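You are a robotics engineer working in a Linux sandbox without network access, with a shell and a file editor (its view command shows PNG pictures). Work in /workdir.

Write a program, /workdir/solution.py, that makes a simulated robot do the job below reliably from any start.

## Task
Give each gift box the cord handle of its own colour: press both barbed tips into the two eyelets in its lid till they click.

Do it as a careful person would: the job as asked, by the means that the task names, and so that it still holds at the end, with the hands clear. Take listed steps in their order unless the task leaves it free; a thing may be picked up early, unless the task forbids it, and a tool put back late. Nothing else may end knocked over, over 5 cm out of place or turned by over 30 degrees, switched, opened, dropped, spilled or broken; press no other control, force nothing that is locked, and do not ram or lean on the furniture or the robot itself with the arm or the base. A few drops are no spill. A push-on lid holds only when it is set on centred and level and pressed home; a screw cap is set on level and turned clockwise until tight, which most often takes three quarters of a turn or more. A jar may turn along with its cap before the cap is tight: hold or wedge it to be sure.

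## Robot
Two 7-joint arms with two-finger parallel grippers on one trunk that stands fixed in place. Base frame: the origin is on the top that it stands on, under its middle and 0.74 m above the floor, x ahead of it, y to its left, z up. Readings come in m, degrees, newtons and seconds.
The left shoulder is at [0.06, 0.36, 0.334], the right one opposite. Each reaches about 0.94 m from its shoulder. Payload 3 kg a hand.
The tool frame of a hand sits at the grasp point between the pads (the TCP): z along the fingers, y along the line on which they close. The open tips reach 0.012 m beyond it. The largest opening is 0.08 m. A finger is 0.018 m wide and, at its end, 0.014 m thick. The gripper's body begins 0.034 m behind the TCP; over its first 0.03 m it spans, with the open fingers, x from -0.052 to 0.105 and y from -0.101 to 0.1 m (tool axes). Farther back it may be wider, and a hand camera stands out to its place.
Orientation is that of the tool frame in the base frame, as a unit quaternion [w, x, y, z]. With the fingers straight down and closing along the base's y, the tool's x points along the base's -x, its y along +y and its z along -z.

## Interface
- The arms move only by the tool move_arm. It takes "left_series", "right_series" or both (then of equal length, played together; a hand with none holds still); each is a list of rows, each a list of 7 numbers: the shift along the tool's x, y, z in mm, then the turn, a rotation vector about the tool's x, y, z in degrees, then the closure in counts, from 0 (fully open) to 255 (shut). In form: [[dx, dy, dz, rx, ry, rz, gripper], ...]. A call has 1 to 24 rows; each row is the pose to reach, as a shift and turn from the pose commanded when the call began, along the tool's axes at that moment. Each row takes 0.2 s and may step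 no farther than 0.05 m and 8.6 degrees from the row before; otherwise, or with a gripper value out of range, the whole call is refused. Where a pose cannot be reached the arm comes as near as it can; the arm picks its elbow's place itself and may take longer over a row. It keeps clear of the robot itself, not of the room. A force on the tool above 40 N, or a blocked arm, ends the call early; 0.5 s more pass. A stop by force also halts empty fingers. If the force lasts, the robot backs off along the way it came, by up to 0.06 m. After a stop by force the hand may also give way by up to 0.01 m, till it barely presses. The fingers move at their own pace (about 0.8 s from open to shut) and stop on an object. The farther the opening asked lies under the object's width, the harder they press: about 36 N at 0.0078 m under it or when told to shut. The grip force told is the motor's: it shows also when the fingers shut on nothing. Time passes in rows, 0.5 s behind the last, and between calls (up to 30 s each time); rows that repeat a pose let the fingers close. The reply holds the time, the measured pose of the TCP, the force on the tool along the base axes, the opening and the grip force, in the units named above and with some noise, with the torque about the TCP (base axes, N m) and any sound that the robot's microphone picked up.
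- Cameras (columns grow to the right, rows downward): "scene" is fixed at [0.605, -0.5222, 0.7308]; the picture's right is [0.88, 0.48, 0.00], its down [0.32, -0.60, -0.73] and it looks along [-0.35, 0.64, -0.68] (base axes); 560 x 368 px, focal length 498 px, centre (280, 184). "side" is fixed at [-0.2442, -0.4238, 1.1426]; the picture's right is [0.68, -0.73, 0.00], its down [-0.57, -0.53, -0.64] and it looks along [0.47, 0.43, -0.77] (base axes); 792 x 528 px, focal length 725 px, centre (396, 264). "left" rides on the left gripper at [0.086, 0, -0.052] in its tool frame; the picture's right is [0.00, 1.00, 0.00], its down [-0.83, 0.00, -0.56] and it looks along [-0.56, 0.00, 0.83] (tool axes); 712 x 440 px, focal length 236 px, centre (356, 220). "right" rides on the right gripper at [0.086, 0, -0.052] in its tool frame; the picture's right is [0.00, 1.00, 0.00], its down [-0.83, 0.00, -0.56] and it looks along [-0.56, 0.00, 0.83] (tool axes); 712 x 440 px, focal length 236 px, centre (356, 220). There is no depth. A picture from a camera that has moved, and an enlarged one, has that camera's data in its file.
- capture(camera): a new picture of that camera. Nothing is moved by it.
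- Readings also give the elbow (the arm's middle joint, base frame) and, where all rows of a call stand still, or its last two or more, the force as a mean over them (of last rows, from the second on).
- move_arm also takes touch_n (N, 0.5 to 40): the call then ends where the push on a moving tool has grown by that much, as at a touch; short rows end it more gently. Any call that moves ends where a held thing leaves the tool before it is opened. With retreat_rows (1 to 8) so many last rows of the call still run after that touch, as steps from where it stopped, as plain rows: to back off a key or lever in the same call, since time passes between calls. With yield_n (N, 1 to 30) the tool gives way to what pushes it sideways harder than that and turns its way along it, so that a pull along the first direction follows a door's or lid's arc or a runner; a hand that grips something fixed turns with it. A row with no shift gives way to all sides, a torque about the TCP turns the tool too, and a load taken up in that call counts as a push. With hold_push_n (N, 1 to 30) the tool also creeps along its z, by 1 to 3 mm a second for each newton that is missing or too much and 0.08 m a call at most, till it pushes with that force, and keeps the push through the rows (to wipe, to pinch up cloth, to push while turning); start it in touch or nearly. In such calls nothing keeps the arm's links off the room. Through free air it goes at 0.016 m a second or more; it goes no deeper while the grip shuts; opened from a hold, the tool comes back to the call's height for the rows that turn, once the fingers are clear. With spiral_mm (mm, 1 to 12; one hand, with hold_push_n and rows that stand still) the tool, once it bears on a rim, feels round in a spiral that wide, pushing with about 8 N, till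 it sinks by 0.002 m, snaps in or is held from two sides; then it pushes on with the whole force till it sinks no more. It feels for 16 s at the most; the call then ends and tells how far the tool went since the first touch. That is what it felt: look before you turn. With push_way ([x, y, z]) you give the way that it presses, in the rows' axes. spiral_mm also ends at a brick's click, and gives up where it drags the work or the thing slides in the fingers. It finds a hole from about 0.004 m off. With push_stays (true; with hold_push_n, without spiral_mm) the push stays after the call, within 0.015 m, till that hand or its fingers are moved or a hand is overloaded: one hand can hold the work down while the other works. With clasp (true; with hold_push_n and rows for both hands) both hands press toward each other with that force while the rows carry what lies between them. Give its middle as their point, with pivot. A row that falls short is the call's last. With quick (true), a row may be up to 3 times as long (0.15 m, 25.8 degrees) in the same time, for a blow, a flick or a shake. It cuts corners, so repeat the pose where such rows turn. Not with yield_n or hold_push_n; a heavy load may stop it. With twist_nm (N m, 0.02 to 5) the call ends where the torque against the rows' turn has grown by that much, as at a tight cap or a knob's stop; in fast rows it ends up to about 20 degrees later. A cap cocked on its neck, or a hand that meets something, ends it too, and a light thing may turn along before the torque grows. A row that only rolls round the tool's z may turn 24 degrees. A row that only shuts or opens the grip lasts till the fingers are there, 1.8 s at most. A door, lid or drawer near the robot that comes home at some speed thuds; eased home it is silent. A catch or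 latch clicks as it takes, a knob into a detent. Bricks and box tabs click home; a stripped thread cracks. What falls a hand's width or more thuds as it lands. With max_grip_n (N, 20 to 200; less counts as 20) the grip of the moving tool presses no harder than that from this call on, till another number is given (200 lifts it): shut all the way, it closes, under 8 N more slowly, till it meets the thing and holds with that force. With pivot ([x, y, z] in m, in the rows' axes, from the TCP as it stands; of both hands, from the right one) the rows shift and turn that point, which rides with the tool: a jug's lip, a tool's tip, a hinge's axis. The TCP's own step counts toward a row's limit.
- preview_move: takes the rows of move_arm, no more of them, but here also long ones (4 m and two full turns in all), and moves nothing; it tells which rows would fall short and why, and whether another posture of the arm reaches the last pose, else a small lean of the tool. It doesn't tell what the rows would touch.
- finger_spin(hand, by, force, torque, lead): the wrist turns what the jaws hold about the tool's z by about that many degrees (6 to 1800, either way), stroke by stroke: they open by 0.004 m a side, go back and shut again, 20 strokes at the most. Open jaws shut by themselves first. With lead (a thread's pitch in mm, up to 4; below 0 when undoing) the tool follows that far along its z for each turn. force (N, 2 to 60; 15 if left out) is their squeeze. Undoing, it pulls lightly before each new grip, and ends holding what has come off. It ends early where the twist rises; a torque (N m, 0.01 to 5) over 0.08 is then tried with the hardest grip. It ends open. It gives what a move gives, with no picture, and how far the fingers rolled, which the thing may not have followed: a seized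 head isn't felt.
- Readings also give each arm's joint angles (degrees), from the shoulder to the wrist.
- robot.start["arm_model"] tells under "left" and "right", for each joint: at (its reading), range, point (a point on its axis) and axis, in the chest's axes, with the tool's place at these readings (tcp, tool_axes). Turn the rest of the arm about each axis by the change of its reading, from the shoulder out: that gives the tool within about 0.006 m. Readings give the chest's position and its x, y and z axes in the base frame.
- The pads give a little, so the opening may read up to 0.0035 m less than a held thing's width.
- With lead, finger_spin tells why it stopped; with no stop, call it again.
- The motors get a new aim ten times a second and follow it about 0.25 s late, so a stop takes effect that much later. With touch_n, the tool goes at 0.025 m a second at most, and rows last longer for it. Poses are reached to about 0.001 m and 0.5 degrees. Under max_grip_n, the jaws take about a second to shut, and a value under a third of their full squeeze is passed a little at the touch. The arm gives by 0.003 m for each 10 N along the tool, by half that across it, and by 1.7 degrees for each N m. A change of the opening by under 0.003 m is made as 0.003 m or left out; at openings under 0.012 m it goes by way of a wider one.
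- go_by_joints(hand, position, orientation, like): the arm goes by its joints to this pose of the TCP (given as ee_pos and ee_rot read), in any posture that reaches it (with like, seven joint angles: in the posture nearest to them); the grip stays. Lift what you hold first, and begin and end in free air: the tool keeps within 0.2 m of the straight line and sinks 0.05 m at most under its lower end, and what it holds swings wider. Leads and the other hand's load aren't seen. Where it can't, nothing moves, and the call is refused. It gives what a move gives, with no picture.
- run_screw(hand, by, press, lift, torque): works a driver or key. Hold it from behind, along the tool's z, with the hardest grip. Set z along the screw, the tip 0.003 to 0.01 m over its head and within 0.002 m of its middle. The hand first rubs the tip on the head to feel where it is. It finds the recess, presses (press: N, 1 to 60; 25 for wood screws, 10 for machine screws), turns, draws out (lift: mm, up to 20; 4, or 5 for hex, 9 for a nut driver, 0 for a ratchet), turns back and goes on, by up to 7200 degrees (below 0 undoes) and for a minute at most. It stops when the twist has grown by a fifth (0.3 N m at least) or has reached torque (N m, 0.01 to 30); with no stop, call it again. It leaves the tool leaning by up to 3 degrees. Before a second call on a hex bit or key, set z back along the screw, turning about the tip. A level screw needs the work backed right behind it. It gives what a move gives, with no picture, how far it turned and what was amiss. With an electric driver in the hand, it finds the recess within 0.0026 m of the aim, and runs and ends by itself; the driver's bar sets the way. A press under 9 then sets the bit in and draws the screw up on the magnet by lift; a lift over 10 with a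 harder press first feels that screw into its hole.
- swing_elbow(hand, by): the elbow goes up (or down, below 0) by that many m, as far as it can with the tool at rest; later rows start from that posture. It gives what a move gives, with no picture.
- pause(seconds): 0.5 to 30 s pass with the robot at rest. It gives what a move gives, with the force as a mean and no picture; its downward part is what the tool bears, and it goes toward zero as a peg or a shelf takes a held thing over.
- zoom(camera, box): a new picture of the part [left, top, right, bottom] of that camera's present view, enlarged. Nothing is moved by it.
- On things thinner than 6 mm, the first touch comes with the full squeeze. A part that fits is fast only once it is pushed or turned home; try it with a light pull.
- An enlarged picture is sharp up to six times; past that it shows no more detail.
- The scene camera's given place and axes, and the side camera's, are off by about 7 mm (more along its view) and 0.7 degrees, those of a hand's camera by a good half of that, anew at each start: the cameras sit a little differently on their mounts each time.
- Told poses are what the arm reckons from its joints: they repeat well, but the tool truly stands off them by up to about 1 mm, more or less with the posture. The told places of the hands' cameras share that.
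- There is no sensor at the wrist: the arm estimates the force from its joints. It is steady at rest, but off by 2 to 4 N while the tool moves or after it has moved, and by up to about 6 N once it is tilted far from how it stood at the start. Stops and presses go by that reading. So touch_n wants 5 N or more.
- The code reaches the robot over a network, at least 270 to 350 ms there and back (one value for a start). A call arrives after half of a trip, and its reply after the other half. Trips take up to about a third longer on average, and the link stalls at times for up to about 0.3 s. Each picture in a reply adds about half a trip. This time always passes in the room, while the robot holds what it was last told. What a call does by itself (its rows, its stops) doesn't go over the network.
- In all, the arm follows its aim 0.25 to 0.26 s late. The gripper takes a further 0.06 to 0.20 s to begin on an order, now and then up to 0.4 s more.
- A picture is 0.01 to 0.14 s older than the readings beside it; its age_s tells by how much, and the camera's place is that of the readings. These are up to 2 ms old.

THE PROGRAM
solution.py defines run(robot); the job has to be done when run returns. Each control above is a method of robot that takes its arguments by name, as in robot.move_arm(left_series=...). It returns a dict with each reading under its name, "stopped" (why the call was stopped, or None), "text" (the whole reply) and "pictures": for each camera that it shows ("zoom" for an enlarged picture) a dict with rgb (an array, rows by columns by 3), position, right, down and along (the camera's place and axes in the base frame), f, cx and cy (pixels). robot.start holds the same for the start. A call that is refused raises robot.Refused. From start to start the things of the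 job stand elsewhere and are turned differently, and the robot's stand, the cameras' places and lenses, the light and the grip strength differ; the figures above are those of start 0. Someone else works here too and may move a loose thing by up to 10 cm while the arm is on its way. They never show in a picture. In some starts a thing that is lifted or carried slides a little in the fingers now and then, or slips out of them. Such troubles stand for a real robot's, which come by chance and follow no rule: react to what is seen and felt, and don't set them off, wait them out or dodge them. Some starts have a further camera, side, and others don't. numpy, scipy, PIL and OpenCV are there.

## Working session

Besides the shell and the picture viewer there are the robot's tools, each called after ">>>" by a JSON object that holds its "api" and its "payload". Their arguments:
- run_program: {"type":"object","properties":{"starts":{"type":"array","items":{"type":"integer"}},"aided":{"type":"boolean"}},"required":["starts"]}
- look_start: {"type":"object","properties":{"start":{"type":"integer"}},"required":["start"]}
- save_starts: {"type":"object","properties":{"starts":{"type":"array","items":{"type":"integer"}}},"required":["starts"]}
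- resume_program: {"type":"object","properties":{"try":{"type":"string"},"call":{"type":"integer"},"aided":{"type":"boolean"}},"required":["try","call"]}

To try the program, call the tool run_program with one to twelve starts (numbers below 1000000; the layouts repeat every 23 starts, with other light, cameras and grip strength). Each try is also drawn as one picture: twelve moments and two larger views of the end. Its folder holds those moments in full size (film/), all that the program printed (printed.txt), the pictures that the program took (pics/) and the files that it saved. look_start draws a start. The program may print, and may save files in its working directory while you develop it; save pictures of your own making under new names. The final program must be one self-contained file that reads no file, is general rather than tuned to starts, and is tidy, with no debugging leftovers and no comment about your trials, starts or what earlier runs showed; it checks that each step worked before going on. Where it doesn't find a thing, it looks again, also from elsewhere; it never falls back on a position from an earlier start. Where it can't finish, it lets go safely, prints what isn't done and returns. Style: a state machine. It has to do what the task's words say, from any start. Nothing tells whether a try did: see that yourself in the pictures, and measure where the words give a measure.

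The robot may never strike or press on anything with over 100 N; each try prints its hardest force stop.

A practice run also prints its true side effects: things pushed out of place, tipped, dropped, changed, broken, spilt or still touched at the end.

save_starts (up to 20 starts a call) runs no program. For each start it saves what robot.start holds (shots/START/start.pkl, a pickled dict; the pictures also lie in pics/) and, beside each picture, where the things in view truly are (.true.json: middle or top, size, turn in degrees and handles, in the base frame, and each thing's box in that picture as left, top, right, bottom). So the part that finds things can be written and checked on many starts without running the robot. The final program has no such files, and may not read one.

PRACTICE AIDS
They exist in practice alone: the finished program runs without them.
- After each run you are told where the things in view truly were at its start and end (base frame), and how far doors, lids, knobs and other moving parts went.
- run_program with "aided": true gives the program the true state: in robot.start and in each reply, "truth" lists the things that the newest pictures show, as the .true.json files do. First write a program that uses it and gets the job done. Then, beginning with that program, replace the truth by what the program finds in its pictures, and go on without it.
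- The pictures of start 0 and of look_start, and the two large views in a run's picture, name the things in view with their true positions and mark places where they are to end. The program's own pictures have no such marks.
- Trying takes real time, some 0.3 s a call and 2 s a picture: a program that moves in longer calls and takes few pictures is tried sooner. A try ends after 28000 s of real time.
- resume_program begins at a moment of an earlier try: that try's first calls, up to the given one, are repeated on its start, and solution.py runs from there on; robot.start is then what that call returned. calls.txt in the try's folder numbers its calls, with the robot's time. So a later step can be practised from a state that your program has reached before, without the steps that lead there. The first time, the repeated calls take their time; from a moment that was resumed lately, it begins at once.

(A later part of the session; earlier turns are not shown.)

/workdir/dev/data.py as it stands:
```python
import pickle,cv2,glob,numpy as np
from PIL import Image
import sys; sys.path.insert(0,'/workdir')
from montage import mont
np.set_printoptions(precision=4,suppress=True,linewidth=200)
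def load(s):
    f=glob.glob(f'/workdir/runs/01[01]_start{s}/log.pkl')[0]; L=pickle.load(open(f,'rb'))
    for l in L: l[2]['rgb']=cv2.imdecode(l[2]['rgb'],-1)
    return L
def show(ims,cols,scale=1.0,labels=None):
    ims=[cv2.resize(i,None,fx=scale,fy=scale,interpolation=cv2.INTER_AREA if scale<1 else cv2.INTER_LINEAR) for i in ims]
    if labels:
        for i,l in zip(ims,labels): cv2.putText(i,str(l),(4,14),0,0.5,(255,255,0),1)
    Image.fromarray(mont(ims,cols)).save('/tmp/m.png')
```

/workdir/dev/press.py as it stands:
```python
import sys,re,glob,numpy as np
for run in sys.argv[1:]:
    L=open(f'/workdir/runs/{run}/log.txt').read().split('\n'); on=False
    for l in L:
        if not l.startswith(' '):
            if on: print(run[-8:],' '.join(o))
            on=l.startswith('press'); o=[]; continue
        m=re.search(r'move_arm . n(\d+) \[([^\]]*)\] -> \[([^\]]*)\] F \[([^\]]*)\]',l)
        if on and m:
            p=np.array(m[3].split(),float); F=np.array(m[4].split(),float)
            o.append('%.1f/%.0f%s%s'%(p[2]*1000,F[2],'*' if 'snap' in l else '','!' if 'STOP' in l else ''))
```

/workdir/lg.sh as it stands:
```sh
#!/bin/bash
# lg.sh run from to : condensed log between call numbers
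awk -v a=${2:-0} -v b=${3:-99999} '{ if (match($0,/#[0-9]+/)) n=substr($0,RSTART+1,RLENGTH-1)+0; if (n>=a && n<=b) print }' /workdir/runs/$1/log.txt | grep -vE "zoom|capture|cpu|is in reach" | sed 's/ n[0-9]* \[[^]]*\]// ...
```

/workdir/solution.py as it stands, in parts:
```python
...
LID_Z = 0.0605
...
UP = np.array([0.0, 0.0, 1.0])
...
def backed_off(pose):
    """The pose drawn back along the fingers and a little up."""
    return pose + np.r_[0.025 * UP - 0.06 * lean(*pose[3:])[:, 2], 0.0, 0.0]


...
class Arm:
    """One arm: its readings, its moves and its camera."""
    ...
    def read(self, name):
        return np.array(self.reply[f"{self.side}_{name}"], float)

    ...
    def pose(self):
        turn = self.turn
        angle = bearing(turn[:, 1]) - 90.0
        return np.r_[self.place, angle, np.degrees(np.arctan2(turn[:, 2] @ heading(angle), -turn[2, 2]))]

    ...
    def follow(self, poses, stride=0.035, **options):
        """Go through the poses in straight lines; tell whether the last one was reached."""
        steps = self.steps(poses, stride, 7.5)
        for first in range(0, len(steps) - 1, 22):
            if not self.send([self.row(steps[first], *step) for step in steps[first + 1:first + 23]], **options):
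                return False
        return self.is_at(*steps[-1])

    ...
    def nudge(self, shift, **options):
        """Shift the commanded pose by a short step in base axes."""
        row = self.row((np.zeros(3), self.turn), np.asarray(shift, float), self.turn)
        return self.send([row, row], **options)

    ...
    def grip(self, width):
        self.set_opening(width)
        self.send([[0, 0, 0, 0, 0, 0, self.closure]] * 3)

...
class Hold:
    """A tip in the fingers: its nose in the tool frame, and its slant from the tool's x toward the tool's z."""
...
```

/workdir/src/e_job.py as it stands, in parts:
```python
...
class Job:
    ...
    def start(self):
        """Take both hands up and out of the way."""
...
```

```bash
cd /workdir && grep -E "^[a-z_]+ @|hold|plan|STOPP|REFUS|tips|short|TRUTH" runs/016_start8/log.txt | cut -c1-230 | head -150
```

```text
start @0.0 #0
find_boxes @9.9 #5
calibrate @13.0 #7
survey @46.0 #28
  tips -78 [ 0.213 -0.025] 8 s1.06 c1; -78 [0.202 0.039] 10 s1.01 c1; -22 [ 0.169 -0.057] 21 s1.00 c0; -22 [ 0.157 -0.001] 29 s0.94 c0; 130 [0.259 0.104] 10 s1.08 c0; 130 [0.247 0.163] 11 s1.04 c0
choose @49.1 #30
  plan right hue 130 cost 3.9 first [  0.241   0.101   0.34  189.711 -36.   ] last [  0.241   0.101   0.016 189.711 -36.   ] about 
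approach @49.1 #30
grasp @87.7 #39
    hold [20.0741 -0.     26.6153] 35.9 -> [20.7457 -0.405  27.2424] 35.9
carry @90.5 #42
    hold [20.7457 -0.405  27.2424] 35.9 -> [20.5667 -0.3746 26.8688] 35.9
  plan right hue 130 cost 4.1 first [   0.15    -0.115    0.32  -115.      19.116] last [  0.285  -0.053   0.141 -40.     54.116] about 0
locate_eyelet @103.0 #46
    hold [20.5667 -0.3746 26.8688] 35.9 -> [20.6581 -0.135  27.1606] 35.9
carry @103.0 #49
    hold [20.6581 -0.135  27.1606] 35.9 -> [20.649  -0.4725 27.1684] 35.9
  plan right hue 130 cost 4.5 first [   0.185   -0.124    0.32  -125.      19.116] last [  0.288   0.026   0.141 -50.     54.116] about 1
locate_eyelet @113.3 #53
    hold [20.649  -0.4725 27.1684] 35.9 -> [20.8469 -0.472  27.1657] 35.7
carry @113.3 #56
    hold [20.8469 -0.472  27.1657] 35.7 -> [20.645  -0.1347 26.979 ] 35.8
  plan right hue 130 cost 5.0 first [  0.241  -0.252   0.32  165.     19.236] last [ 0.329 -0.15   0.141 90.    54.236] about 0
locate_eyelet @124.1 #60
    hold [20.645  -0.1347 26.979 ] 35.8 -> [21.612  -0.1347 26.1564] 31.6
carry @124.1 #63
    hold [21.612  -0.1347 26.1564] 31.6 -> [21.5752 -0.0372 26.1138] 31.6
  plan right hue 130 cost 4.8 first [  0.147  -0.116   0.32  -95.     23.436] last [  0.271  -0.068   0.137 -20.     58.436] about 0
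locate_eyelet @136.6 #67
    hold [21.5752 -0.0372 26.1138] 31.6 -> [23.4988 -0.3069 24.7164] 26.2
carry @136.6 #70
    hold [23.4988 -0.3069 24.7164] 26.2 -> [23.7384 -0.6447 25.1545] 26.2
  plan right hue 130 cost 4.8 first [  0.147  -0.116   0.32  -95.     23.436] last [  0.271  -0.068   0.137 -20.     58.436] about 0
lay_down @140.1 #72
  plan right hue 130 cost 5.7 first [  0.276   0.298   0.32  360.    -26.164] last [  0.179   0.16    0.14  360.    -36.   ] about 
regrip @170.3 #76
grasp @173.3 #78
    hold [19.1535 -0.     25.2165] 35.9 -> [18.9829  0.27   25.1785] 35.9
carry @176.4 #81
    hold [18.9829  0.27   25.1785] 35.9 -> [19.0435  0.3386 25.9359] 35.9
  plan right hue 130 cost 4.8 first [   0.157   -0.143    0.32  -115.      19.109] last [  0.284  -0.052   0.139 -40.     54.109] about 0
locate_eyelet @192.7 #85
    hold [19.0435  0.3386 25.9359] 35.9 -> [18.342  -0.1633 25.2871] 27.9
carry @192.7 #88
    hold [18.342  -0.1633 25.2871] 27.9 -> [18.4372 -0.5006 25.1244] 27.8
  plan right hue 130 cost 6.3 first [  0.241  -0.254   0.32  165.     27.221] last [ 0.329 -0.156  0.129 90.    62.221] about 0
locate_eyelet @212.8 #93
    hold [18.4372 -0.5006 25.1244] 27.8 -> [19.9245 -0.1634 22.9742] 18.5
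carry @212.8 #96
    hold [19.9245 -0.1634 22.9742] 18.5 -> [19.7805 -0.2309 22.8013] 18.5
  plan right hue 130 cost 6.3 first [  0.241  -0.254   0.32  165.     27.221] last [ 0.329 -0.156  0.129 90.    62.221] about 0
lay_down @216.2 #98
    #100 go_by_joints REFUSED it found no way there; nothing moved
    #102 go_by_joints REFUSED it found no way there; nothing moved
    #104 go_by_joints REFUSED it found no way there; nothing moved
    #106 go_by_joints REFUSED it found no way there; nothing moved
    #109 252.8 move_arm r n15 [   9.5 -138.1  290.5   -0.    -0.1    0.2  255. ] -> [0.1876 0.0986 0.0678] F [-0.6  0.7  1.4] w 0.0000 q [ 33.  25.  36. 137.   6.  29.  62.] STOPPED stopped in row 14 (right hand): the held thing l
  plan right hue 130 cost 7.3 first [  0.276   0.218   0.32  360.    -18.539] last [  0.179   0.08    0.14  360.    -36.   ] about 
regrip @255.7 #110
grasp @259.1 #112
let_go @260.9 #113
survey @266.8 #116
  tips -78 [ 0.214 -0.024] 9 s1.26 c1; -78 [0.203 0.037] 15 s1.25 c1; -22 [ 0.169 -0.056] 20 s1.18 c0; -22 [ 0.162 -0.008] 24 s1.17 c0; 130 [0.142 0.036] -138 s1.19 c0; 130 [0.295 0.209] 104 s1.13 c0
choose @269.5 #118
  plan left hue 130 cost 10.8 first [  0.156   0.049   0.34   42.439 -43.   ] last [  0.156   0.049   0.016  42.439 -43.   ] about 
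approach @269.5 #118
grasp @311.1 #127
    hold [15.0286  0.     29.3324] 43.0 -> [15.3323 -0.165  29.8917] 43.0
carry @313.9 #130
    hold [15.3323 -0.165  29.8917] 43.0 -> [15.6425 -0.63   30.284 ] 43.0
    #137 329.0 preview_move l left hand would fall short: row 4, 5, 6 (row 4: the arm would meet the robot's body; short by 0.029 m and 2.0 degrees; another posture of the arm reaches the last pose)
  plan left hue 130 cost 5.0 first [  0.147  -0.116   0.32  -20.     11.99 ] last [  0.278  -0.07    0.147 -20.     46.99 ] about 0
carry @329.0 #137
    hold [15.6425 -0.63   30.284 ] 43.0 -> [14.8444 -0.429  29.8825] 43.3
  plan left hue 130 cost 5.7 first [  0.159  -0.132   0.32  100.     11.702] last [  0.339  -0.144   0.146 100.     46.702] about 0
locate_eyelet @341.6 #141
    hold [14.8444 -0.429  29.8825] 43.3 -> [15.5785  1.2745 30.0566] 42.7
aim @347.7 #145
    hold [15.5785  1.2745 30.0566] 42.7 -> [17.2523  1.1679 28.8144] 38.5
press @347.7 #147
    TRUTH moved green gift box [ 0.328 -0.054  0.03  -0.086] -> [ 0.327 -0.051  0.03  -0.087]
lay_down @470.7 #247
    #252 500.8 move_arm l n1 [-15.3   1.5  19.3  -0.3  -0.   -0.1 255. ] -> [ 0.1791 -0.1609  0.0216] F [1.4 2.8 1.4] w 0.0109 q [ 62.  38.   6. 115.  42.  52.  34.] STOPPED stopped in row 1 (left hand): the force on the tool chan
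  plan left hue 130 cost 4.4 first [  0.34   -0.16    0.32  360.    -38.522] last [  0.179  -0.16    0.14  360.    -36.   ] about 
regrip @500.8 #252
grasp @503.7 #254
    hold [19.8134  0.     26.3861] 36.4 -> None
carry @506.4 #257
    hold [19.8134  0.     26.3861] 36.4 -> None
  plan left hue 130 cost 4.0 first [  0.155  -0.131   0.32  155.     18.637] last [ 0.319 -0.148  0.141 80.    53.637] about 0
locate_eyelet @519.8 #261
    hold [19.8134  0.     26.3861] 36.4 -> None
carry @519.8 #264
    hold [19.8134  0.     26.3861] 36.4 -> None
  plan left hue 130 cost 5.5 first [  0.166  -0.113   0.32  115.     18.637] last [ 0.281 -0.057  0.141 40.    53.637] about 1
locate_eyelet @528.8 #268
    hold [19.8134  0.     26.3861] 36.4 -> None
aim @535.2 #272
    hold [19.8134  0.     26.3861] 36.4 -> None
press @535.2 #274
    TRUTH moved green gift box [ 0.327 -0.051  0.03  -0.087] -> [ 0.327 -0.054  0.03  -0.086]
lay_down @658.5 #374
  plan left hue 130 cost 5.0 first [  0.34   -0.16    0.32  360.    -36.363] last [  0.179  -0.16    0.14  360.    -36.   ] about 
regrip @688.2 #380
grasp @691.5 #382
    hold [20.4492 -0.     26.1541] 35.9 -> None
carry @694.3 #385
    hold [20.4492 -0.     26.1541] 35.9 -> None
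  plan left hue 130 cost 3.8 first [  0.154  -0.129   0.32  155.     19.109] last [ 0.318 -0.147  0.141 80.    54.109] about 0
locate_eyelet @707.4 #389
    hold [20.4492 -0.     26.1541] 35.9 -> None
carry @707.4 #392
    hold [20.4492 -0.     26.1541] 35.9 -> None
  plan left hue 130 cost 5.8 first [  0.165  -0.111   0.32  115.     19.109] last [ 0.279 -0.055  0.141 40.    54.109] about 1
locate_eyelet @718.9 #397
    hold [20.4492 -0.     26.1541] 35.9 -> None
aim @725.7 #401
    hold [20.4492 -0.     26.1541] 35.9 -> None
press @725.7 #403
    #446 779.8 move_arm l n2 [  2.4   0.    1.7   0.    0.    0.  255. ] -> [ 0.3135 -0.028   0.0744] F [-1.1  2.9  0.4] w 0.0112 q [  31.   39.   44.  125.  -72.   87. -197.] STOPPED stopped in row 2 (left hand): the force on the
lay_down @848.9 #503
  plan left hue 130 cost 4.9 first [  0.34   -0.16    0.32  360.    -35.891] last [  0.179  -0.16    0.14  360.    -36.   ] about 
regrip @879.2 #509
grasp @882.2 #511
    hold [18.7154  0.     26.5011] 35.9 -> None
carry @885.1 #514
    hold [18.7154  0.     26.5011] 35.9 -> None
  plan left hue 130 cost 3.8 first [  0.154  -0.131   0.32  155.     19.109] last [ 0.317 -0.149  0.139 80.    54.109] about 0
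locate_eyelet @898.1 #518
    hold [18.7154  0.     26.5011] 35.9 -> None
carry @898.1 #521
    hold [18.7154  0.     26.5011] 35.9 -> None
  plan left hue 130 cost 5.9 first [  0.164  -0.113   0.32  115.     19.109] last [ 0.278 -0.057  0.139 40.    54.109] about 1
locate_eyelet @909.5 #526
    hold [18.7154  0.     26.5011] 35.9 -> None
aim @915.8 #530
    hold [18.7154  0.     26.5011] 35.9 -> None
press @915.8 #532
lay_down @1038.7 #632
  plan left hue 130 cost 5.0 first [  0.34   -0.16    0.32  360.    -35.891] last [  0.179  -0.16    0.14  360.    -36.   ] about 
regrip @1069.1 #638
grasp @1071.9 #640
    hold [19.1283  0.     26.7524] 36.0 -> None
carry @1074.6 #643
    hold [19.1283  0.     26.7524] 36.0 -> None
  plan left hue 130 cost 3.9 first [  0.154  -0.131   0.32  155.     19.   ] last [ 0.318 -0.149  0.14  80.    54.   ] about 0
locate_eyelet @1088.8 #648
    hold [19.1283  0.     26.7524] 36.0 -> None
carry @1088.8 #651
    hold [19.1283  0.     26.7524] 36.0 -> None
```

```bash
cd /workdir && cat dev/sh.py; python dev/sh.py 016_start8 4 0.45 "46<=n<=70 or 140<=n<=147"; python dev/press.py 016_start8 | cut -c1-700; python dev/inhand.py 016_start8 | cut -c1-200 | head -50
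```

```text
import sys,pickle,cv2,numpy as np,glob
sys.path.insert(0,'/workdir/dev')
from data import show
def shots(run):
    S=pickle.load(open(glob.glob(f'/workdir/runs/{run}')[0]+'/shots.pkl','rb'))
    for s in S: s['pic']['rgb']=cv2.imdecode(s['pic']['rgb'],-1)
    return S
if __name__=='__main__':
    # sh.py run cols scale filter(expr on s)
    S=[s for s in shots(sys.argv[1]) if eval(sys.argv[4],dict(s,np=np,r=s['args'][1] if s['args'] else 0))]
    show([s['pic']['rgb'] for s in S],int(sys.argv[2]),float(sys.argv[3]),['%d %s'%(s['n'],s['state']) for s in S]); print(len(S))
20
6_start8 96.7/-0 89.5/2 88.3/5 85.3/7 85.0/12 83.4/17 81.7/20 77.3/17 74.8/17 74.7/27 96.0/-1 95.7/-1 89.0/0 86.1/-0 82.5/0 81.8/6 81.5/12 80.5/17 77.8/17 75.2/17 74.7/24 95.0/-0 96.3/0 89.6/1 86.1/0 83.4/0 80.6/1 77.1/1 75.2/4 75.1/9 75.0/24 74.8/26 96.1/-1 95.9/-1 89.5/-1 86.4/-1 82.9/-0 80.0/-0 76.9/0 74.7/3 74.7/14 74.6/19 74.6/28 95.6/-0 95.4/-0 89.4/-0 86.3/-1 83.2/-1 80.1/-1 77.1/0 75.0/4 75.0/17 74.9/20 74.8/29 95.9/-1 96.0/-0 89.3/-1 86.3/-1 82.7/-1 80.4/-1 77.2/-1 74.7/3 74.7/12 74.6/19 74.5/26 96.0/-1 95.9/-0 89.1/-1 86.0/-0 83.1/0 79.6/0 77.0/0 74.8/3 74.8/11 74.7/20 74.6/30 95.9/-2 95.7/-2 88.5/-1 85.6/-1 82.3/-1 79.8/-1 76.9/-1 74.7/2 74.7/12 74.5/20 74.5/30 95.5/-1 96.6/-2 88.
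6_start8 95.5/-1 88.5/-1 85.6/-1 82.6/-1 79.4/-2 76.6/-2 74.7/1 74.6/13 74.5/22 74.5/32 95.5/-2 96.5/-2 89.0/-1 87.1/-1 83.2/-1 80.6/-2 77.7/-2 74.6/-2 74.5/8 74.3/18 74.3/28 96.1/-0 95.7/-1 89.4/-1 86.3/-1 83.9/-0 80.1/-0 77.2/-0 74.7/0 74.7/10 74.6/19 74.5/30 95.8/-1 96.2/-1 89.6/-0 86.7/0 83.8/0 80.4/1 77.8/0 75.6/4 75.5/14 74.6/20 74.5/30 96.6/-0 95.6/0 89.2/1 86.4/0 83.1/0 80.5/0 77.2/-0 74.5/1 74.5/10 74.5/20 74.4/21 96.0/-1 96.3/-1 89.5/-0 86.3/-1 83.5/-0 80.5/-0 77.5/-0 74.6/1 74.6/10 74.4/20 74.4/30 96.4/-0 96.3/-1 89.0/-1 86.1/-1 83.0/-0 80.2/-1 77.2/-0 74.8/2 74.7/9 74.7/19 74.6/29 95.8/-1 96.6/-1 89.6/0 86.1/-0 83.6/-0 80.3/-0 77.7/-1 74.7/-1 74.6/9 74.5/18 74.4/28 96.1/-1 96.4/-
6_start8 97.0/-1 88.7/-1 86.3/-1 83.3/-1 80.2/-1 78.0/1 76.9/8 76.3/14 76.2/26 76.1/35 96.6/-1 96.7/0 89.7/-0 86.1/0 83.6/0 80.7/0 76.8/0 76.4/7 76.3/17 76.3/26 74.3/28 96.5/-1 96.2/-1 89.5/-1 86.3/-1 83.2/-1 80.5/-0 77.3/-1 74.6/1 74.6/10 74.5/22 74.4/29 96.3/-1 96.0/-0 89.3/0 86.1/0 83.9/0 79.9/-0 77.5/-0 75.5/3 75.4/13 75.2/22 74.4/0! 105.1/-0 96.3/0 89.3/0 87.3/-0 84.0/-0 80.9/0 77.6/-1 75.0/1 74.8/9 74.7/19 74.6/29 96.5/-1 96.5/-0 89.6/-0 86.4/-1 83.4/-1 80.6/-1 77.7/-1 75.8/2 75.7/13 75.5/23 74.3/30 96.2/-2 97.4/-2 90.4/-2 86.8/-1 83.9/-2 80.4/-1 77.6/-0 76.3/3 76.2/13 76.0/22 74.5/27 96.9/-1 96.6/-0 89.4/-0 86.7/-0 83.8/0 80.0/0 77.9/-0 74.8/-1 74.7/9 74.6/20 74.5/29 96.3/-2 97.2/-1 8
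6_start8 95.5/0 88.6/-0 85.8/-0 83.1/-1 79.9/-1 76.9/-0 74.6/1 74.5/10 74.4/20 74.3/30 95.8/-1 95.1/-0 88.8/-0 85.5/-1 82.3/-0 79.9/0 76.2/-0 75.3/5 75.1/16 74.7/21 74.6/32 95.5/-1 95.6/-2 88.3/-1 86.0/-1 82.2/-1 79.3/-0 76.6/-0 74.5/4 74.4/13 74.3/22 74.2/33 95.2/-0 95.0/-0 88.9/-0 85.3/-0 82.2/-1 79.6/-1 76.5/-0 74.8/5 74.7/11 74.6/21 74.6/31 95.1/-1 95.4/-0 88.6/-1 85.4/-1 82.5/-1 79.4/-1 76.6/-2 74.8/1 74.7/12 74.7/22 74.6/31 95.3/-2 95.5/-1 88.3/-0 85.1/-0 82.4/-0 80.1/0 76.3/1 74.6/4 74.6/13 74.5/26 74.3/33 95.8/-0 95.2/0 88.0/-0 85.1/-0 82.4/-0 79.4/0 75.9/-0 74.4/4 74.3/14 74.4/22 74.4/32 95.1/-1 95.3/-2 88.1/-2 85.6/-1 81.9/-1 78.9/-1 76.1/-0 74.6/4 74.5/12 74.5/22 74.4/33 95.2/-1 9
6_start8 95.1/0 88.6/0 85.4/0 82.5/0 78.8/0 76.4/0 74.5/4 74.5/14 74.4/24 74.3/33 94.8/-1 96.3/-0 89.3/0 86.4/0 83.4/-0 80.6/0 77.2/-0 75.8/3 75.7/13 74.8/20 74.4/29 96.0/-1 96.1/-0 88.5/1 85.9/0 83.1/0 79.8/0 77.3/0 74.5/3 74.5/10 74.4/20 74.4/30 96.1/-1 96.1/-1 88.4/-1 85.9/-1 82.6/-1 79.8/-1 77.0/-1 74.6/4 74.5/12 74.4/22 74.4/2! 105.1/-1 95.9/-0 89.0/-0 86.1/0 82.6/-0 80.0/0 77.5/0 74.8/3 74.7/14 74.6/24 74.6/30 96.4/0 95.7/-0 87.9/-0 84.8/-0 82.2/-0 79.3/-0 76.3/-0 75.1/4 74.5/12 74.5/22 74.5/32 95.2/-2 96.3/-2 89.0/-2 85.8/-2 83.1/-1 79.5/-1 77.1/-1 76.0/5 75.9/15 74.5/21 74.4/28 96.0/-2 95.7/-1 88.7/-0 85.7/-0 82.8/-0 79.8/-1 76.8/-1 74.6/1 74.5/12 74.5/22 74.4/32 95.7/-1 95.4/-2 88.6
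016_start8 . . . . . . l61:0,0,-5 . l68:0,-0,-6 . . c83:-1,2,-0 l86:-1,2,-9 . l94:1,-1,-10 . . . . l142:1,-0,-3 a146:0,0,-4 g257:-17,-0,0 c259:-18,0,0 l262:-19,0,-3 c266:-18,1,-3 l269:-18,-0,-3 a273:-
```

View /tmp/m.png

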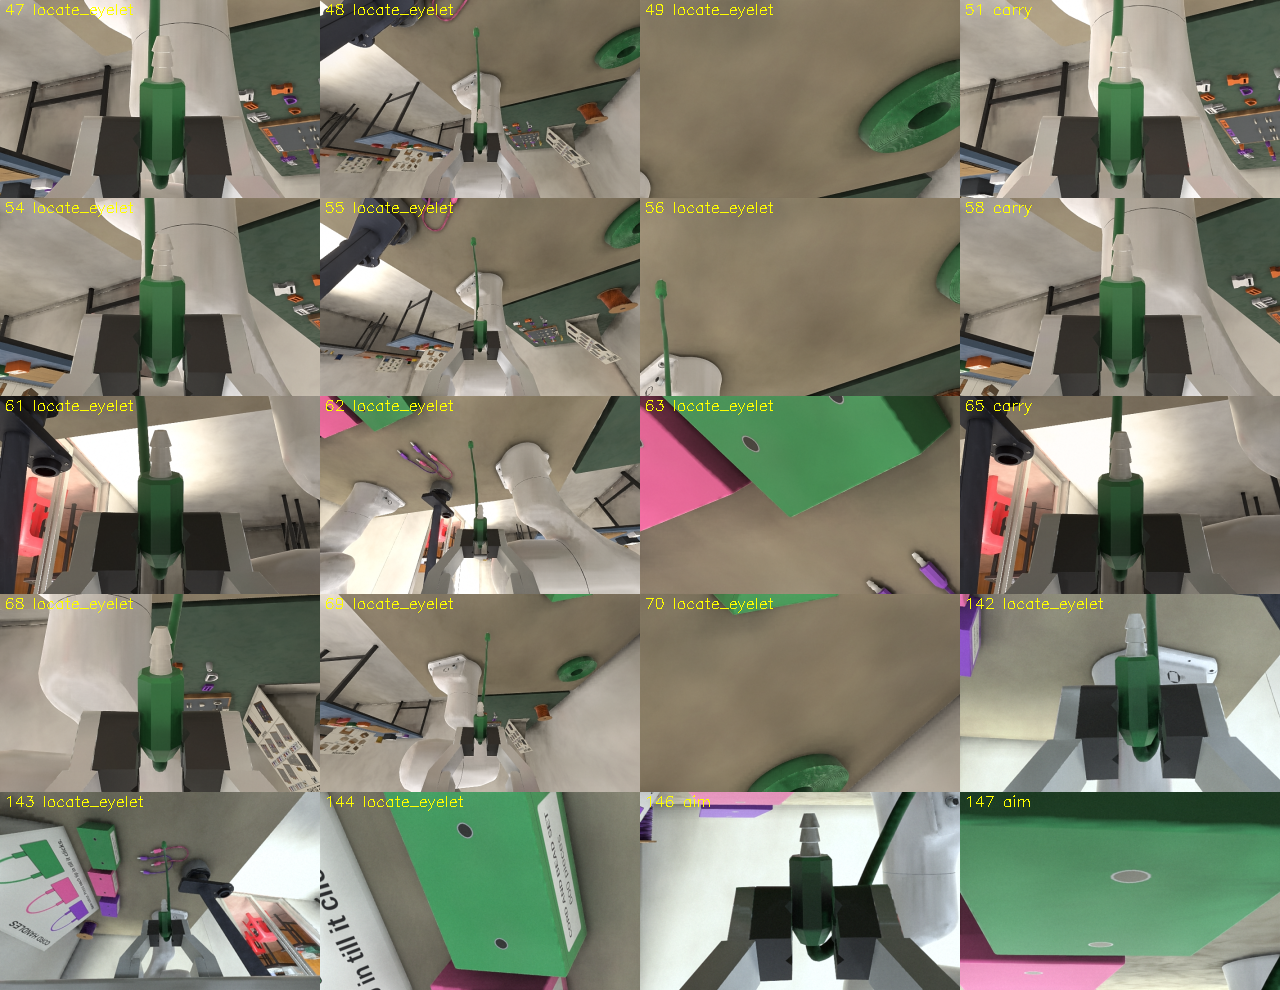

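```bash
cd /workdir && python dev/press.py 016_start0 016_start5 016_start7 013_start3 | cut -c1-200; ./lg.sh 016_start8 146 172 200; grep -E "grasp" -A3 runs/016_start8/log.txt | head -8 | cut -c1-250; python dev/sh.py 016_start8 4 0.45 "145<=n<=262 or 98<n<118"
```

```text
6_start0 95.5/-0 88.8/3 87.1/6 84.4/8 83.3/12 79.0/9* 78.9/5
6_start0 94.8/1 88.5/3 86.9/6 84.3/7 83.2/14 78.8/10* 78.8/6
6_start0 94.1/0 87.9/4 85.8/5 83.4/8 82.1/12 80.8/16 77.6/15* 77.7/4
6_start0 94.0/-0 87.1/4 84.5/3 82.7/9 81.6/13 77.6/10* 77.6/5
6_start0 95.0/1 88.6/3 86.9/6 84.3/6 83.1/11 82.3/13 78.0/12* 78.0/3
6_start0 95.3/2 89.4/3 87.2/7 84.6/8 83.4/12 80.2/12* 80.3/5
6_start5 96.3/0 89.8/2 87.7/5 85.2/8 83.8/14 79.8/10* 79.8/7
6_start5 97.8/0 90.7/1 89.4/4 86.7/6 86.2/11 84.7/15 80.4/12* 80.4/3
6_start5 95.1/2 89.0/2 87.2/7 84.8/8 83.1/15 79.0/10* 79.0/3
6_start5 93.2/1 86.5/3 84.4/7 82.3/8 80.9/14 76.4/10* 76.4/6
6_start5 95.3/1 88.5/3 86.8/6 84.3/8 82.7/13 78.7/10* 78.7/5
6_start7 95.6/-0 88.9/2 86.5/2 84.8/8 83.5/14 79.5/12* 79.6/5
6_start7 95.7/1 89.6/2 86.6/4 85.4/7 84.2/12 79.8/10* 79.8/6
6_start7 95.9/1 89.4/3 87.7/5 85.0/9 83.9/13 79.3/11* 79.3/5
6_start7 95.2/-1 88.9/1 87.2/4 84.9/5 83.3/11 79.1/7* 79.1/3
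6_start7 95.3/-0 89.2/2 87.6/6 85.0/7 84.0/11 80.0/7* 80.0/2
 hold [15.5785 1.2745 30.0566] 42.7 -> [17.2523 1.1679 28.8144] 38.5
 boxes -78 [0.3518 0.2499] 84.5 [0 0] m0; -22 [0.3453 0.0853] 90.3 [0 0] m0; 130 [ 0.327 -0.0556] 93.5 [0 0] m3
press @347.7 #147
 #148 350.7 move_arm l -> [ 0.332 -0.1032 0.0967] F [ 0.1 1.5 -0.4] w 0.0109 q [ 53. 50. 15. 82. -21. 102. -186.]
 #149 352.0 move_arm l -> [ 0.3322 -0.1028 0.0895] F [-0.1 2.8 2.3] w 0.0109 q [ 53. 50. 15. 82. -21. 101. -186.]
 #150 353.2 move_arm l -> [ 0.3321 -0.1027 0.0883] F [-0.5 3.6 5.1] w 0.0109 q [ 53. 51. 15. 82. -21. 101. -186.]
 #151 354.5 move_arm l -> [ 0.3322 -0.1029 0.0853] F [-1.2 4.3 6.9] w 0.0109 q [ 53. 51. 15. 81. -21. 101. -186.]
 #152 355.7 move_arm l -> [ 0.3328 -0.1036 0.085 ] F [-1.9 5.1 12.5] w 0.0109 q [ 53. 51. 15. 81. -21. 101. -186.]
 #153 356.9 move_arm l -> [ 0.3329 -0.1042 0.0834] F [-1.7 3.7 17.1] w 0.0109 q [ 53. 52. 15. 81. -21. 101. -186.]
 #154 358.2 move_arm l -> [ 0.333 -0.1045 0.0817] F [-2.1 4.1 19.7] w 0.0109 q [ 53. 52. 15. 80. -21. 101. -186.]
 #155 359.4 move_arm l -> [ 0.333 -0.1053 0.0773] F [-1.5 1.8 16.6] w 0.0109 q [ 53. 52. 15. 80. -21. 101. -186.]
 #156 360.6 move_arm l -> [ 0.333 -0.1057 0.0748] F [-1.6 2.4 17.3] w 0.0109 q [ 53. 53. 15. 80. -21. 101. -186.]
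 #157 361.9 move_arm l -> [ 0.333 -0.1057 0.0747] F [-3.6 6. 27.1] w 0.0109 q [ 53. 53. 15. 80. -21. 101. -186.]
 #158 363.1 move_arm l -> [ 0.3323 -0.1026 0.096 ] F [-0.8 1.7 -0.9] w 0.0109 q [ 53. 50. 16. 82. -21. 102. -186.]
 TRUTH moved green gift box [ 0.328 -0.054 0.03 -0.086] -> [ 0.327 -0.051 0.03 -0.087]
 #159 364.1 move_arm l -> [ 0.3329 -0.1056 0.0957] F [-0.6 1.5 -1.2] w 0.0109 q [ 53. 50. 15. 81. -22. 102. -186.]
 #160 365.3 move_arm l -> [ 0.3331 -0.1055 0.089 ] F [-1.1 1.2 0.2] w 0.0109 q [ 53. 51. 15. 81. -21. 102. -186.]
 #161 366.6 move_arm l -> [ 0.3329 -0.1056 0.0861] F [-1.3 1.2 -0.2] w 0.0109 q [ 53. 51. 15. 81. -22. 101. -186.]
 #162 367.8 move_arm l -> [ 0.3328 -0.1057 0.0825] F [-0.6 1.5 0. ] w 0.0109 q [ 53. 52. 15. 81. -22. 101. -185.]
 #163 369.0 move_arm l -> [ 0.3329 -0.1058 0.0818] F [-1.2 2.5 6.5] w 0.0109 q [ 53. 52. 15. 80. -22. 101. -185.]
 #164 370.2 move_arm l -> [ 0.3333 -0.1071 0.0815] F [-1.2 2.4 12.3] w 0.0109 q [ 53. 52. 15. 80. -22. 102. -185.]
 #165 371.5 move_arm l -> [ 0.3335 -0.1084 0.0805] F [-0.3 -1. 17.2] w 0.0109 q [ 53. 53. 15. 79. -22. 102. -185.]
 #166 372.8 move_arm l -> [ 0.3337 -0.1096 0.0778] F [ 0.5 -2.6 16.9] w 0.0109 q [ 53. 53. 15. 79. -22. 102. -185.]
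 #167 374.0 move_arm l -> [ 0.3337 -0.1098 0.0752] F [-0.6 -3.3 16.7] w 0.0109 q [ 53. 53. 15. 79. -22. 101. -185.]
 #168 375.2 move_arm l -> [ 0.3337 -0.1101 0.0747] F [-0.3 -0.7 23.5] w 0.0109 q [ 53. 54. 15. 79. -22. 102. -185.]
 #169 376.4 move_arm l -> [ 0.333 -0.1059 0.095 ] F [-1. 1.9 -0.3] w 0.0109 q [ 53. 50. 16. 81. -22. 102. -185.]
 #170 377.4 move_arm l -> [ 0.3316 -0.0999 0.0963] F [-1.5 1.9 0.2] w 0.0109 q [ 53. 49. 15. 84. -20. 100. -186.]
 #171 378.7 move_arm l -> [ 0.3316 -0.1002 0.0896] F [-1.3 1.3 0.8] w 0.0109 q [ 53. 50. 15. 83. -21. 100. -185.]
 #172 379.9 move_arm l -> [ 0.3318 -0.1 0.0861] F [-1.5 1.2 0.5] w 0.0109 q [ 53. 50. 15. 83. -21. 100. -185.]
grasp @87.7 #39
    #40 89.5 move_arm r n3 [  0.   0.   0.   0.   0.   0. 255.] -> [0.2391 0.1014 0.0161] F [ 0.2 -2.2  2. ] w 0.0117 q [ 75.  30.  -3. 132. -91.  30. -32.]
    #41 90.5 move_arm r n1 [ 19.9   0.2 -27.5   0.3   0.    0.2 255. ] -> [0.2395 0.1009 0.0503] F [ 1.9 -0.3  0.8] w 0.0117 q [ 74.  24.  -2. 135. -87.  30. -37.]
    #42 90.5 zoom r
--
grasp @173.3 #78
    #79 175.2 move_arm r n3 [  0.   0.   0.   0.   0.   0. 255.] -> [0.1783 0.1605 0.0155] F [-0.1  2.   1.1] w 0.0112 q [ 63.  38.   6. 116.  40.  49.  35.]
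    #80 176.4 move_arm r n1 [ 20.2   0.  -27.9  -0.    0.    0.  255. ] -> [0.1784 0.1596 0.0504] F [1.6 1.4 1.7] w 0.0112 q [ 64.  33.   5. 118.  40.  52.  37.]
5
```

View /tmp/m.png

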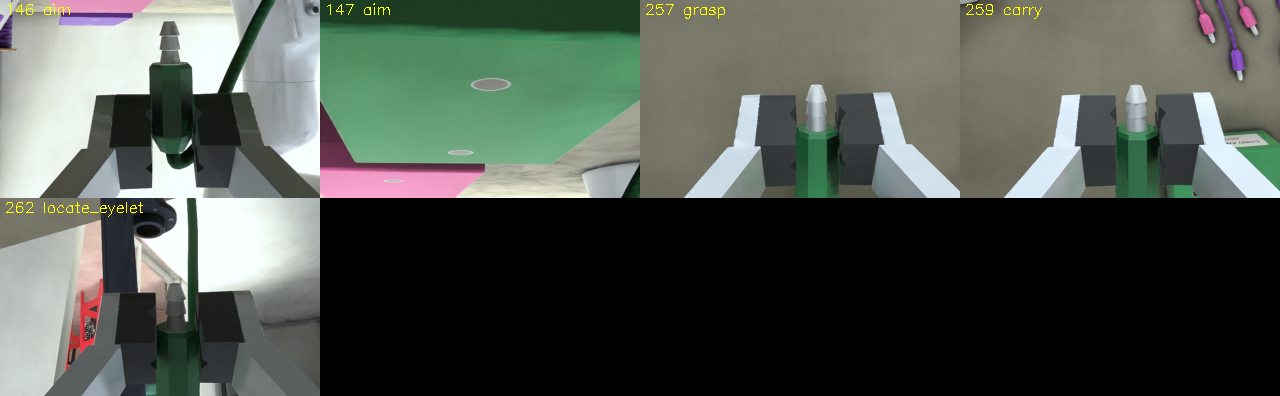

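```bash
cd /workdir && for r in 013_start8 013_start0 013_start1 013_start2 013_start3 013_start5 013_start6 013_start7 012_start4 012_start0; do python dev/press.py $r | cut -c1-160; done; python dev/inhand.py 014_start0 014_start7 | cut -c1-900; head -5 runs/016_start8/calls.txt | cut -c1-250; sed -n '40,41p;148,150p' runs/016_start8/calls.txt | cut -c1-300; ls runs/016_start8 runs/016_start8/pics | head -20
```

```text
3_start8 94.7/1 89.5/3 86.6/5 85.3/10 82.0/8 80.6/12* 80.7/0
3_start8 95.2/0 89.4/4 86.8/4 85.6/9 85.1/16 84.0/21 82.8/27 81.5/32 74.3/21* 74.6/4
3_start0 96.3/1 89.7/3 87.6/7 84.9/9 83.8/15 79.9/11* 79.9/5
3_start1 95.2/2 89.0/7 85.9/5 84.8/11 83.4/17 79.7/13* 79.7/5
3_start1 97.2/3 90.5/4 88.5/7 86.2/10 84.6/15 80.3/13* 80.3/11
3_start2 95.3/3 89.3/4 85.8/6 84.6/11 83.3/16 79.0/12* 79.0/6
3_start2 93.8/-1 88.2/3 86.7/8 86.5/17 86.3/27 86.2/37 87.0/3! 108.0/-2 94.2/0 88.4/3 86.9/9 86.6/18 86.5/27 86.4/37 87.1/5! 108.0/-0 94.9/2 89.7/10 89.7/18 89.
3_start2 95.2/-1 88.3/1 87.4/5 87.1/12 86.2/20 86.0/26 85.7/34 86.9/3! 110.3/-4 95.6/-2 88.7/1 87.2/5 86.9/14 86.7/19 86.4/27 86.1/36 87.1/5! 110.6/-2 94.9/0 90
3_start5 96.6/0 90.1/3 88.5/5 85.9/8 84.9/12 80.6/8* 80.6/3
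3_start6 95.0/-0 89.4/5 86.6/6 85.3/12 84.4/18 79.6/12* 79.6/4
3_start6 95.1/2 88.8/3 87.3/6 84.3/7 83.3/11 82.2/16 78.0/9* 77.9/4
3_start7 95.9/3 90.3/5 87.7/6 86.6/12 82.9/10* 82.9/5
3_start7 96.0/-0 89.3/2 87.9/4 85.5/6 83.7/14 79.8/7* 79.8/3
3_start7 95.2/-1 88.3/2 86.4/5 83.6/8 82.4/12 77.9/8* 77.9/6
2_start4 95.5/1 89.3/2 87.9/5 85.0/7 83.9/11 82.9/16 78.6/13* 78.7/5
2_start4 95.7/1 90.2/2 88.6/5 85.9/7 85.1/11 84.2/15 80.1/13* 80.2/4
2_start4 94.7/4 87.9/5 86.3/9 83.8/7 82.6/12 81.6/17 77.4/14* 77.5/6
2_start4 95.4/3 89.5/4 87.4/7 84.9/8 83.6/14 79.6/10* 79.6/3
2_start4 95.0/1 89.2/4 87.7/7 85.5/9 84.3/14 79.7/9* 79.7/3
2_start4 95.9/0 90.3/4 87.4/6 86.4/10 85.4/14 81.1/12* 81.1/5
014_start0 . . . . . . . . . . . . . . . . . . . . . .
014_start7 g41:-6,-0,0 . . . . . . c109:0,-2,0 . . . . . . . . . . . . . .
1 1.9 s move_arm
2 3.6 s move_arm
3 5.6 s go_by_joints
4 7.1 s go_by_joints
5 9.9 s go_by_joints
40 89.5 s move_arm
41 90.5 s move_arm
148 355.7 s move_arm
149 356.9 s move_arm
150 358.2 s move_arm
runs/016_start8:
calls.txt
film
film.png
log.txt
pics
printed.txt
shots.pkl
solution.py
worlds.pkl

runs/016_start8/pics:
000_left.json
000_left.png
000_right.json
000_right.png
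000_scene.json
000_scene.png
000_side.json
000_side.png
```

```bash
cd /workdir && grep mounts runs/016_start8/log.txt; sed -n '145,150p' runs/016_start8/calls.txt; python dev/inhand.py 013_start8 | cut -c1-600; ls dev/e*.py; head -30 dev/e8.py; python - <<'EOF'
import pickle
s=pickle.load(open('/workdir/shots/8/start.pkl','rb')); print(list(s)); print(s['text'][:1500])
EOF
```

```text
  mounts [-0.2371  0.054   5.2935 -0.4088  0.7141 -0.8659] [-3.4713  5.0101 -1.3285  7.7026 -1.3761 16.3752]
145 352.0 s move_arm
146 353.2 s move_arm
147 354.5 s move_arm
148 355.7 s move_arm
149 356.9 s move_arm
150 358.2 s move_arm
013_start8 . c44:2,1,0 . c66:2,-0,1 . a73:2,-0,-1 . . . a111:2,1,-2 . . . . g192:-6,-1,-0 c194:-5,-0,-0 g213:-6,-0,-0 c215:-6,-1,-0 g245:2,-0,0 c247:2,0,0 g273:-9,0,0 c275:-9,-1,0 g294:-11,0,0 c296:-10,-1,0 g315:-10,-0,0 c317:-9,-1,0 g348:2,-4,0 c350:1,-5,0 g370:-0,0,-3 c372:-1,0,3 . . . . g411:-11,-0,0 c413:-10,-0,-0 . c439:2,1,-0 . c481:-1,2,0 . . . .
dev/e1.py
dev/e2.py
dev/e3.py
dev/e4.py
dev/e5.py
dev/e6.py
dev/e7.py
dev/e8.py
dev/ed.py
def extra(r): return [l[:40] for l in r['text'].split('\n') if not l.startswith(('left','right','chest','time'))]
def run(robot):
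    r=robot.pause(seconds=0.5); robot.start.update(r)
    A=Arm(robot,'right'); B=Arm(robot,'left'); K=Kin(robot.start,'left')
    nose=np.array([0.015,0,0.0273]); E=np.array([0.4423,0.2713,0.06]); R2=rz(25)@ry(-45)@DOWN; P=E-R2@nose
    RB=rz(-65)@ry(-30)@DOWN; cam=E-0.27*(RB@[-0.56,0,0.83])
    jgo(B,K,cam-RB@[0.086,0,-0.052],RB,[30,10,0,140,40,40,40])
    def rep(tag):
        p,Rm=A.meas(); d=rz(25).T@(p+Rm@nose-E)*1000; print('##',tag,'nose-E (f,s,z)',d.round(1),'F',(rz(25).T@A.last['right_wrist_force']).round(1),extra(A.last))
    f=rz(25)@[1,0,0]; s=rz(25)@[0,1,0]
    def look(): robot.zoom(camera='left',box=[296,170,416,244])
    for of,os in OFFS:
        off=(f*of+s*os)/1000
        A.go(P+off+[0,0,0.004],R2,hold=1)
        p,Rm=A.meas(); e=(p+Rm@nose-E)-off; e[2]=0
        A.go(P+off-e+[0,0,0.002],R2,hold=1); rep('above %s %s'%(of,os)); look()
        for d in (0.002,0.004,0.006):
            A.go(P+off-e-[0,0,d],R2,hold=1); rep('  cmd %s'%d)
        look()
        A.go(P+off-e+[0,0,0.004],R2,hold=1)
    look()
OFFS=[(0,0),(-0.8,0),(0.8,0),(-1.6,0),(1.6,0),(0,1.6),(2.6,0)]
['stopped', 'text', 'time_s', 'left_ee_pos', 'left_ee_rot', 'left_wrist_force', 'left_ft_torque', 'left_gripper_width', 'left_gripper_force', 'left_joint angles', 'left_elbow', 'right_ee_pos', 'right_ee_rot', 'right_wrist_force', 'right_ft_torque', 'right_gripper_width', 'right_gripper_force', 'right_joint angles', 'right_elbow', 'chest position', 'chest axes', 'pictures', 'arm_model']
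time_s: 0.0
left_ee_pos: [0.4692, 0.4894, 0.348]
left_ee_rot: [0.0, 0.001, 1.0, 0.0]
left_wrist_force: [0.0, 0.0, 0.0]
left_ft_torque: [0.0, 0.0, 0.0]
left_gripper_width: 0.08
left_gripper_force: 0.0
left_joint angles: [-16.8, -21.3, -0.7, 138.7, -0.3, 62.6, -17.4]
left_elbow: [0.0231, 0.35, 0.658]
right_ee_pos: [0.5267, 0.0112, 0.2831]
right_ee_rot: [0.0, 0.0, 1.0, 0.0]
right_wrist_force: [0.0, 0.0, 0.0]
right_ft_torque: [0.0, 0.0, 0.0]
right_gripper_width: 0.08
right_gripper_force: 0.0
right_joint angles: [34.0, 11.0, 4.8, 111.9, -1.1, 57.2, 39.2]
right_elbow: [0.173, -0.276, 0.6291]
chest position: [0.0002, 0.0001, 0.3341]
chest axes: [[1.0, 0.0, 0.0], [0.0, 1.0, 0.0], [0.0, 0.0, 1.0]]
```

```bash
cd /workdir && cat > dev/mk.py <<'EOF'
"""mk.py start test.py : solution.py = library + a resumed test"""
import sys,pickle
s=pickle.load(open(f'/workdir/shots/{sys.argv[1]}/start.pkl','rb'))
lib=''.join(open(f'/workdir/src/{f}.py').read() for f in('a_head','b_view','c_arm','d_world','e_job'))
pre='''
np.set_printoptions(precision=4, suppress=True, linewidth=220)
def resumed(robot):
    r=robot.pause(seconds=0.5); robot.start.update(r)
    robot.start['arm_model']=%r
    robot.start['pictures']={k:dict(f=f,rgb=np.zeros((440,712,3))) for k,f in %r.items()}
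'''%(s['arm_model'],{k:s['pictures'][k]['f'] for k in('left','right')})
open('/workdir/solution.py','w').write(lib+pre+open(sys.argv[2]).read())
EOF
cat > dev/e9.py <<'EOF'
def run(robot):
    resumed(robot); A=Arm(robot,'left'); A.closure=255.0
    A.mount=np.array([-3.4713,5.0101,-1.3285,7.7026,-1.3761,16.3752])/1000
    hold=Hold(np.array([17.2523,1.1679,28.8144])/1000,38.5); E=np.array([0.3292,-0.0915,LID_Z])
    def rep(tag,pic=True):
        o='## %s p %s F %s w %.4f gf %.1f %s'%(tag,A.place*1000,A.read('wrist_force'),A.read('gripper_width'),A.read('gripper_force'),[l for l in A.reply['text'].split('\n') if 'heard' in l or 'stopped' in l])
        if pic:
            r=robot.zoom(camera='left',box=[270,165,442,271])
            for t in r.get('truth') or []:
                if 'tip' in t['name'] and 'green' in t['name'] and t['centre'][2]>0.05: o+=' T %s'%({k:v for k,v in t.items() if k in('centre','yaw','tilt','size')})
        print(o)
    rep('start')
    A.follow([np.r_[0.332,-0.1032,0.0967,A.pose[3:]]],stride=0.012); rep('over')
    for k,step in enumerate((0.007,0.003,0.003,0.003,0.003)):
        A.nudge(-step*UP); rep('down%d'%k,k in(2,4))
        if 'snap' in A.reply['text']: break
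    A.nudge(0.003*UP); rep('relaxed')
    A.grip(0.018); rep('open'); A.reply=robot.pause(seconds=2); rep('later')
    h=A.pose[3]
    A.follow([backed_off(A.pose)],stride=0.015); 
    top=np.r_[E[:2],0.0]
    A.follow([np.r_[E[:2],0.125,h,10.0]]); rep('above')
    robot.zoom(camera='scene',box=[200,100,400,230])
EOF
python dev/mk.py 8 dev/e9.py
```

```text
(no output)
```

>>> {"api": "resume_program", "payload": {"try": "016_start8", "call": 143, "aided": true}}

```text
start 8: the program ran to its end; ended at 370 s after 21 calls; force stops 0; side effects: none; picture: runs/017_start8/film.png
truly, at the start (base frame, m): purple cord handle middle [0.135, -0.011, 0.003]; purple cord tip middle [0.197, 0.039, 0.006], turned -80.0 degrees; purple cord tip middle [0.208, -0.025, 0.006], turned -81.0 degrees; pink cord handle middle [0.093, -0.055, 0.003]; pink cord tip middle [0.153, -0.003, 0.006], turned -61.0 degrees; pink cord tip middle [0.164, -0.059, 0.006], turned -70.0 degrees; green cord handle middle [0.179, 0.12, 0.003]; green cord tip middle [0.242, 0.163, 0.007], turned -79.0 degrees; green cord tip middle [0.253, 0.104, 0.007], turned -79.0 degrees; handle chart middle [0.524, 0.123, 0.113], turned -89.0 degrees; purple cord spool middle [0.535, 0.53, 0.045], turned -90.0 degrees; pink gift box middle [0.345, 0.085, 0.03], turned -90.0 degrees; green gift box middle [0.328, -0.054, 0.03], turned -86.0 degrees; purple gift box middle [0.352, 0.25, 0.03], turned -96.0 degrees
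truly, at the end (base frame, m): purple cord handle middle [0.132, -0.008, 0.003]; purple cord tip middle [0.188, 0.04, 0.007], turned -96.0 degrees; purple cord tip middle [0.208, -0.025, 0.006], turned -81.0 degrees; pink cord handle middle [0.093, -0.055, 0.003]; pink cord tip middle [0.153, -0.003, 0.006], turned -61.0 degrees; pink cord tip middle [0.164, -0.059, 0.006], turned -70.0 degrees; green cord handle middle [0.23, 0.146, 0.003]; green cord tip middle [0.295, 0.207, 0.006], turned -141.0 degrees; green cord tip middle [0.182, 0.115, 0.006], turned 107.0 degrees; green gift box middle [0.328, -0.054, 0.03], turned -86.0 degrees; pink gift box middle [0.345, 0.085, 0.03], turned -90.0 degrees; handle chart middle [0.524, 0.123, 0.113], turned -89.0 degrees; purple gift box middle [0.352, 0.25, 0.03], turned -96.0 degrees; green webbing roll middle [0.525, -0.38, 0.013], turned -90.0 degrees
## start p [ 332.2 -103.9  120.3] F [-0.1  1.6  0.5] w 0.0000 gf 18.4 []
## over p [ 331.6 -102.3   97.1] F [0.  1.7 0.6] w 0.0000 gf 17.7 []
## down0 p [ 331.8 -102.7   89.9] F [0.3 1.7 0.3] w 0.0000 gf 17.8 []
## down1 p [ 331.8 -102.8   86.6] F [ 0.   2.  -0.3] w 0.0000 gf 17.7 []
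## down2 p [ 331.8 -103.1   84.3] F [-0.3  2.2 -0.5] w 0.0000 gf 17.9 []
## down3 p [ 331.8 -103.    81.2] F [ 0.2  2.1 -0.5] w 0.0000 gf 18.2 []
## down4 p [ 331.8 -103.    78.3] F [ 0.3  1.9 -0.9] w 0.0000 gf 18.7 []
## relaxed p [ 331.9 -102.9   80.9] F [ 0.1  1.6 -1.4] w 0.0000 gf 18.2 []
## open p [ 331.9 -102.9   80.8] F [ 0.1  1.6 -1.4] w 0.0180 gf 0.1 []
## later p [ 331.9 -102.9   80.8] F [ 0.1  1.6 -1.3] w 0.0180 gf 0.1 []
## above p [329.6 -92.1 125.7] F [-0.2  2.4 -0.1] w 0.0180 gf 0.1 []
```

```bash
ls /workdir/runs | tail -2
```

```text
016_start8
017_start8
```

```bash
cd /workdir && grep -l -i "gripper_force\|gf" runs/*/printed.txt | head; grep -h -i "gripper_force\| gf" runs/00*/printed.txt runs/010*/printed.txt | head -20 | cut -c1-200; cat runs/017_start8/printed.txt | head -5 | cut -c1-200; head -3 runs/017_start8/calls.txt
```

```text
runs/002_start0/printed.txt
runs/003_start0/printed.txt
runs/008_start0/printed.txt
runs/017_start8/printed.txt
left_gripper_force: 0.1
right_gripper_force: 0.0
{'stopped': None, 'time_s': 2.5, 'left_ee_pos': [0.4889, 0.4571, 0.2845], 'left_ee_rot': [-0.001, 0.0, 1.0, -0.001], 'left_wrist_force': [0.2, -0.9, -0.1], 'left_ft_torque': [0.08, 0.03, 0.02], 'left_
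left_gripper_force: 0.1
right_gripper_force: 36.1
['stopped', 'text', 'time_s', 'left_ee_pos', 'left_ee_rot', 'left_wrist_force', 'left_ft_torque', 'left_gripper_width', 'left_gripper_force', 'left_joint angles', 'left_elbow', 'right_ee_pos', 'right_
None 79.4 [-0.2, -4.0, 5.9] ['stopped', 'text', 'time_s', 'left_ee_pos', 'left_ee_rot', 'left_wrist_force', 'left_mean force', 'left_ft_torque', 'left_gripper_width', 'left_gripper_force', 'left_joint
## start p [ 332.2 -103.9  120.3] F [-0.1  1.6  0.5] w 0.0000 gf 18.4 []
## over p [ 331.6 -102.3   97.1] F [0.  1.7 0.6] w 0.0000 gf 17.7 []
## down0 p [ 331.8 -102.7   89.9] F [0.3 1.7 0.3] w 0.0000 gf 17.8 []
## down1 p [ 331.8 -102.8   86.6] F [ 0.   2.  -0.3] w 0.0000 gf 17.7 []
## down2 p [ 331.8 -103.1   84.3] F [-0.3  2.2 -0.5] w 0.0000 gf 17.9 []
1 1.9 s move_arm
2 3.6 s move_arm
3 5.6 s go_by_joints
```

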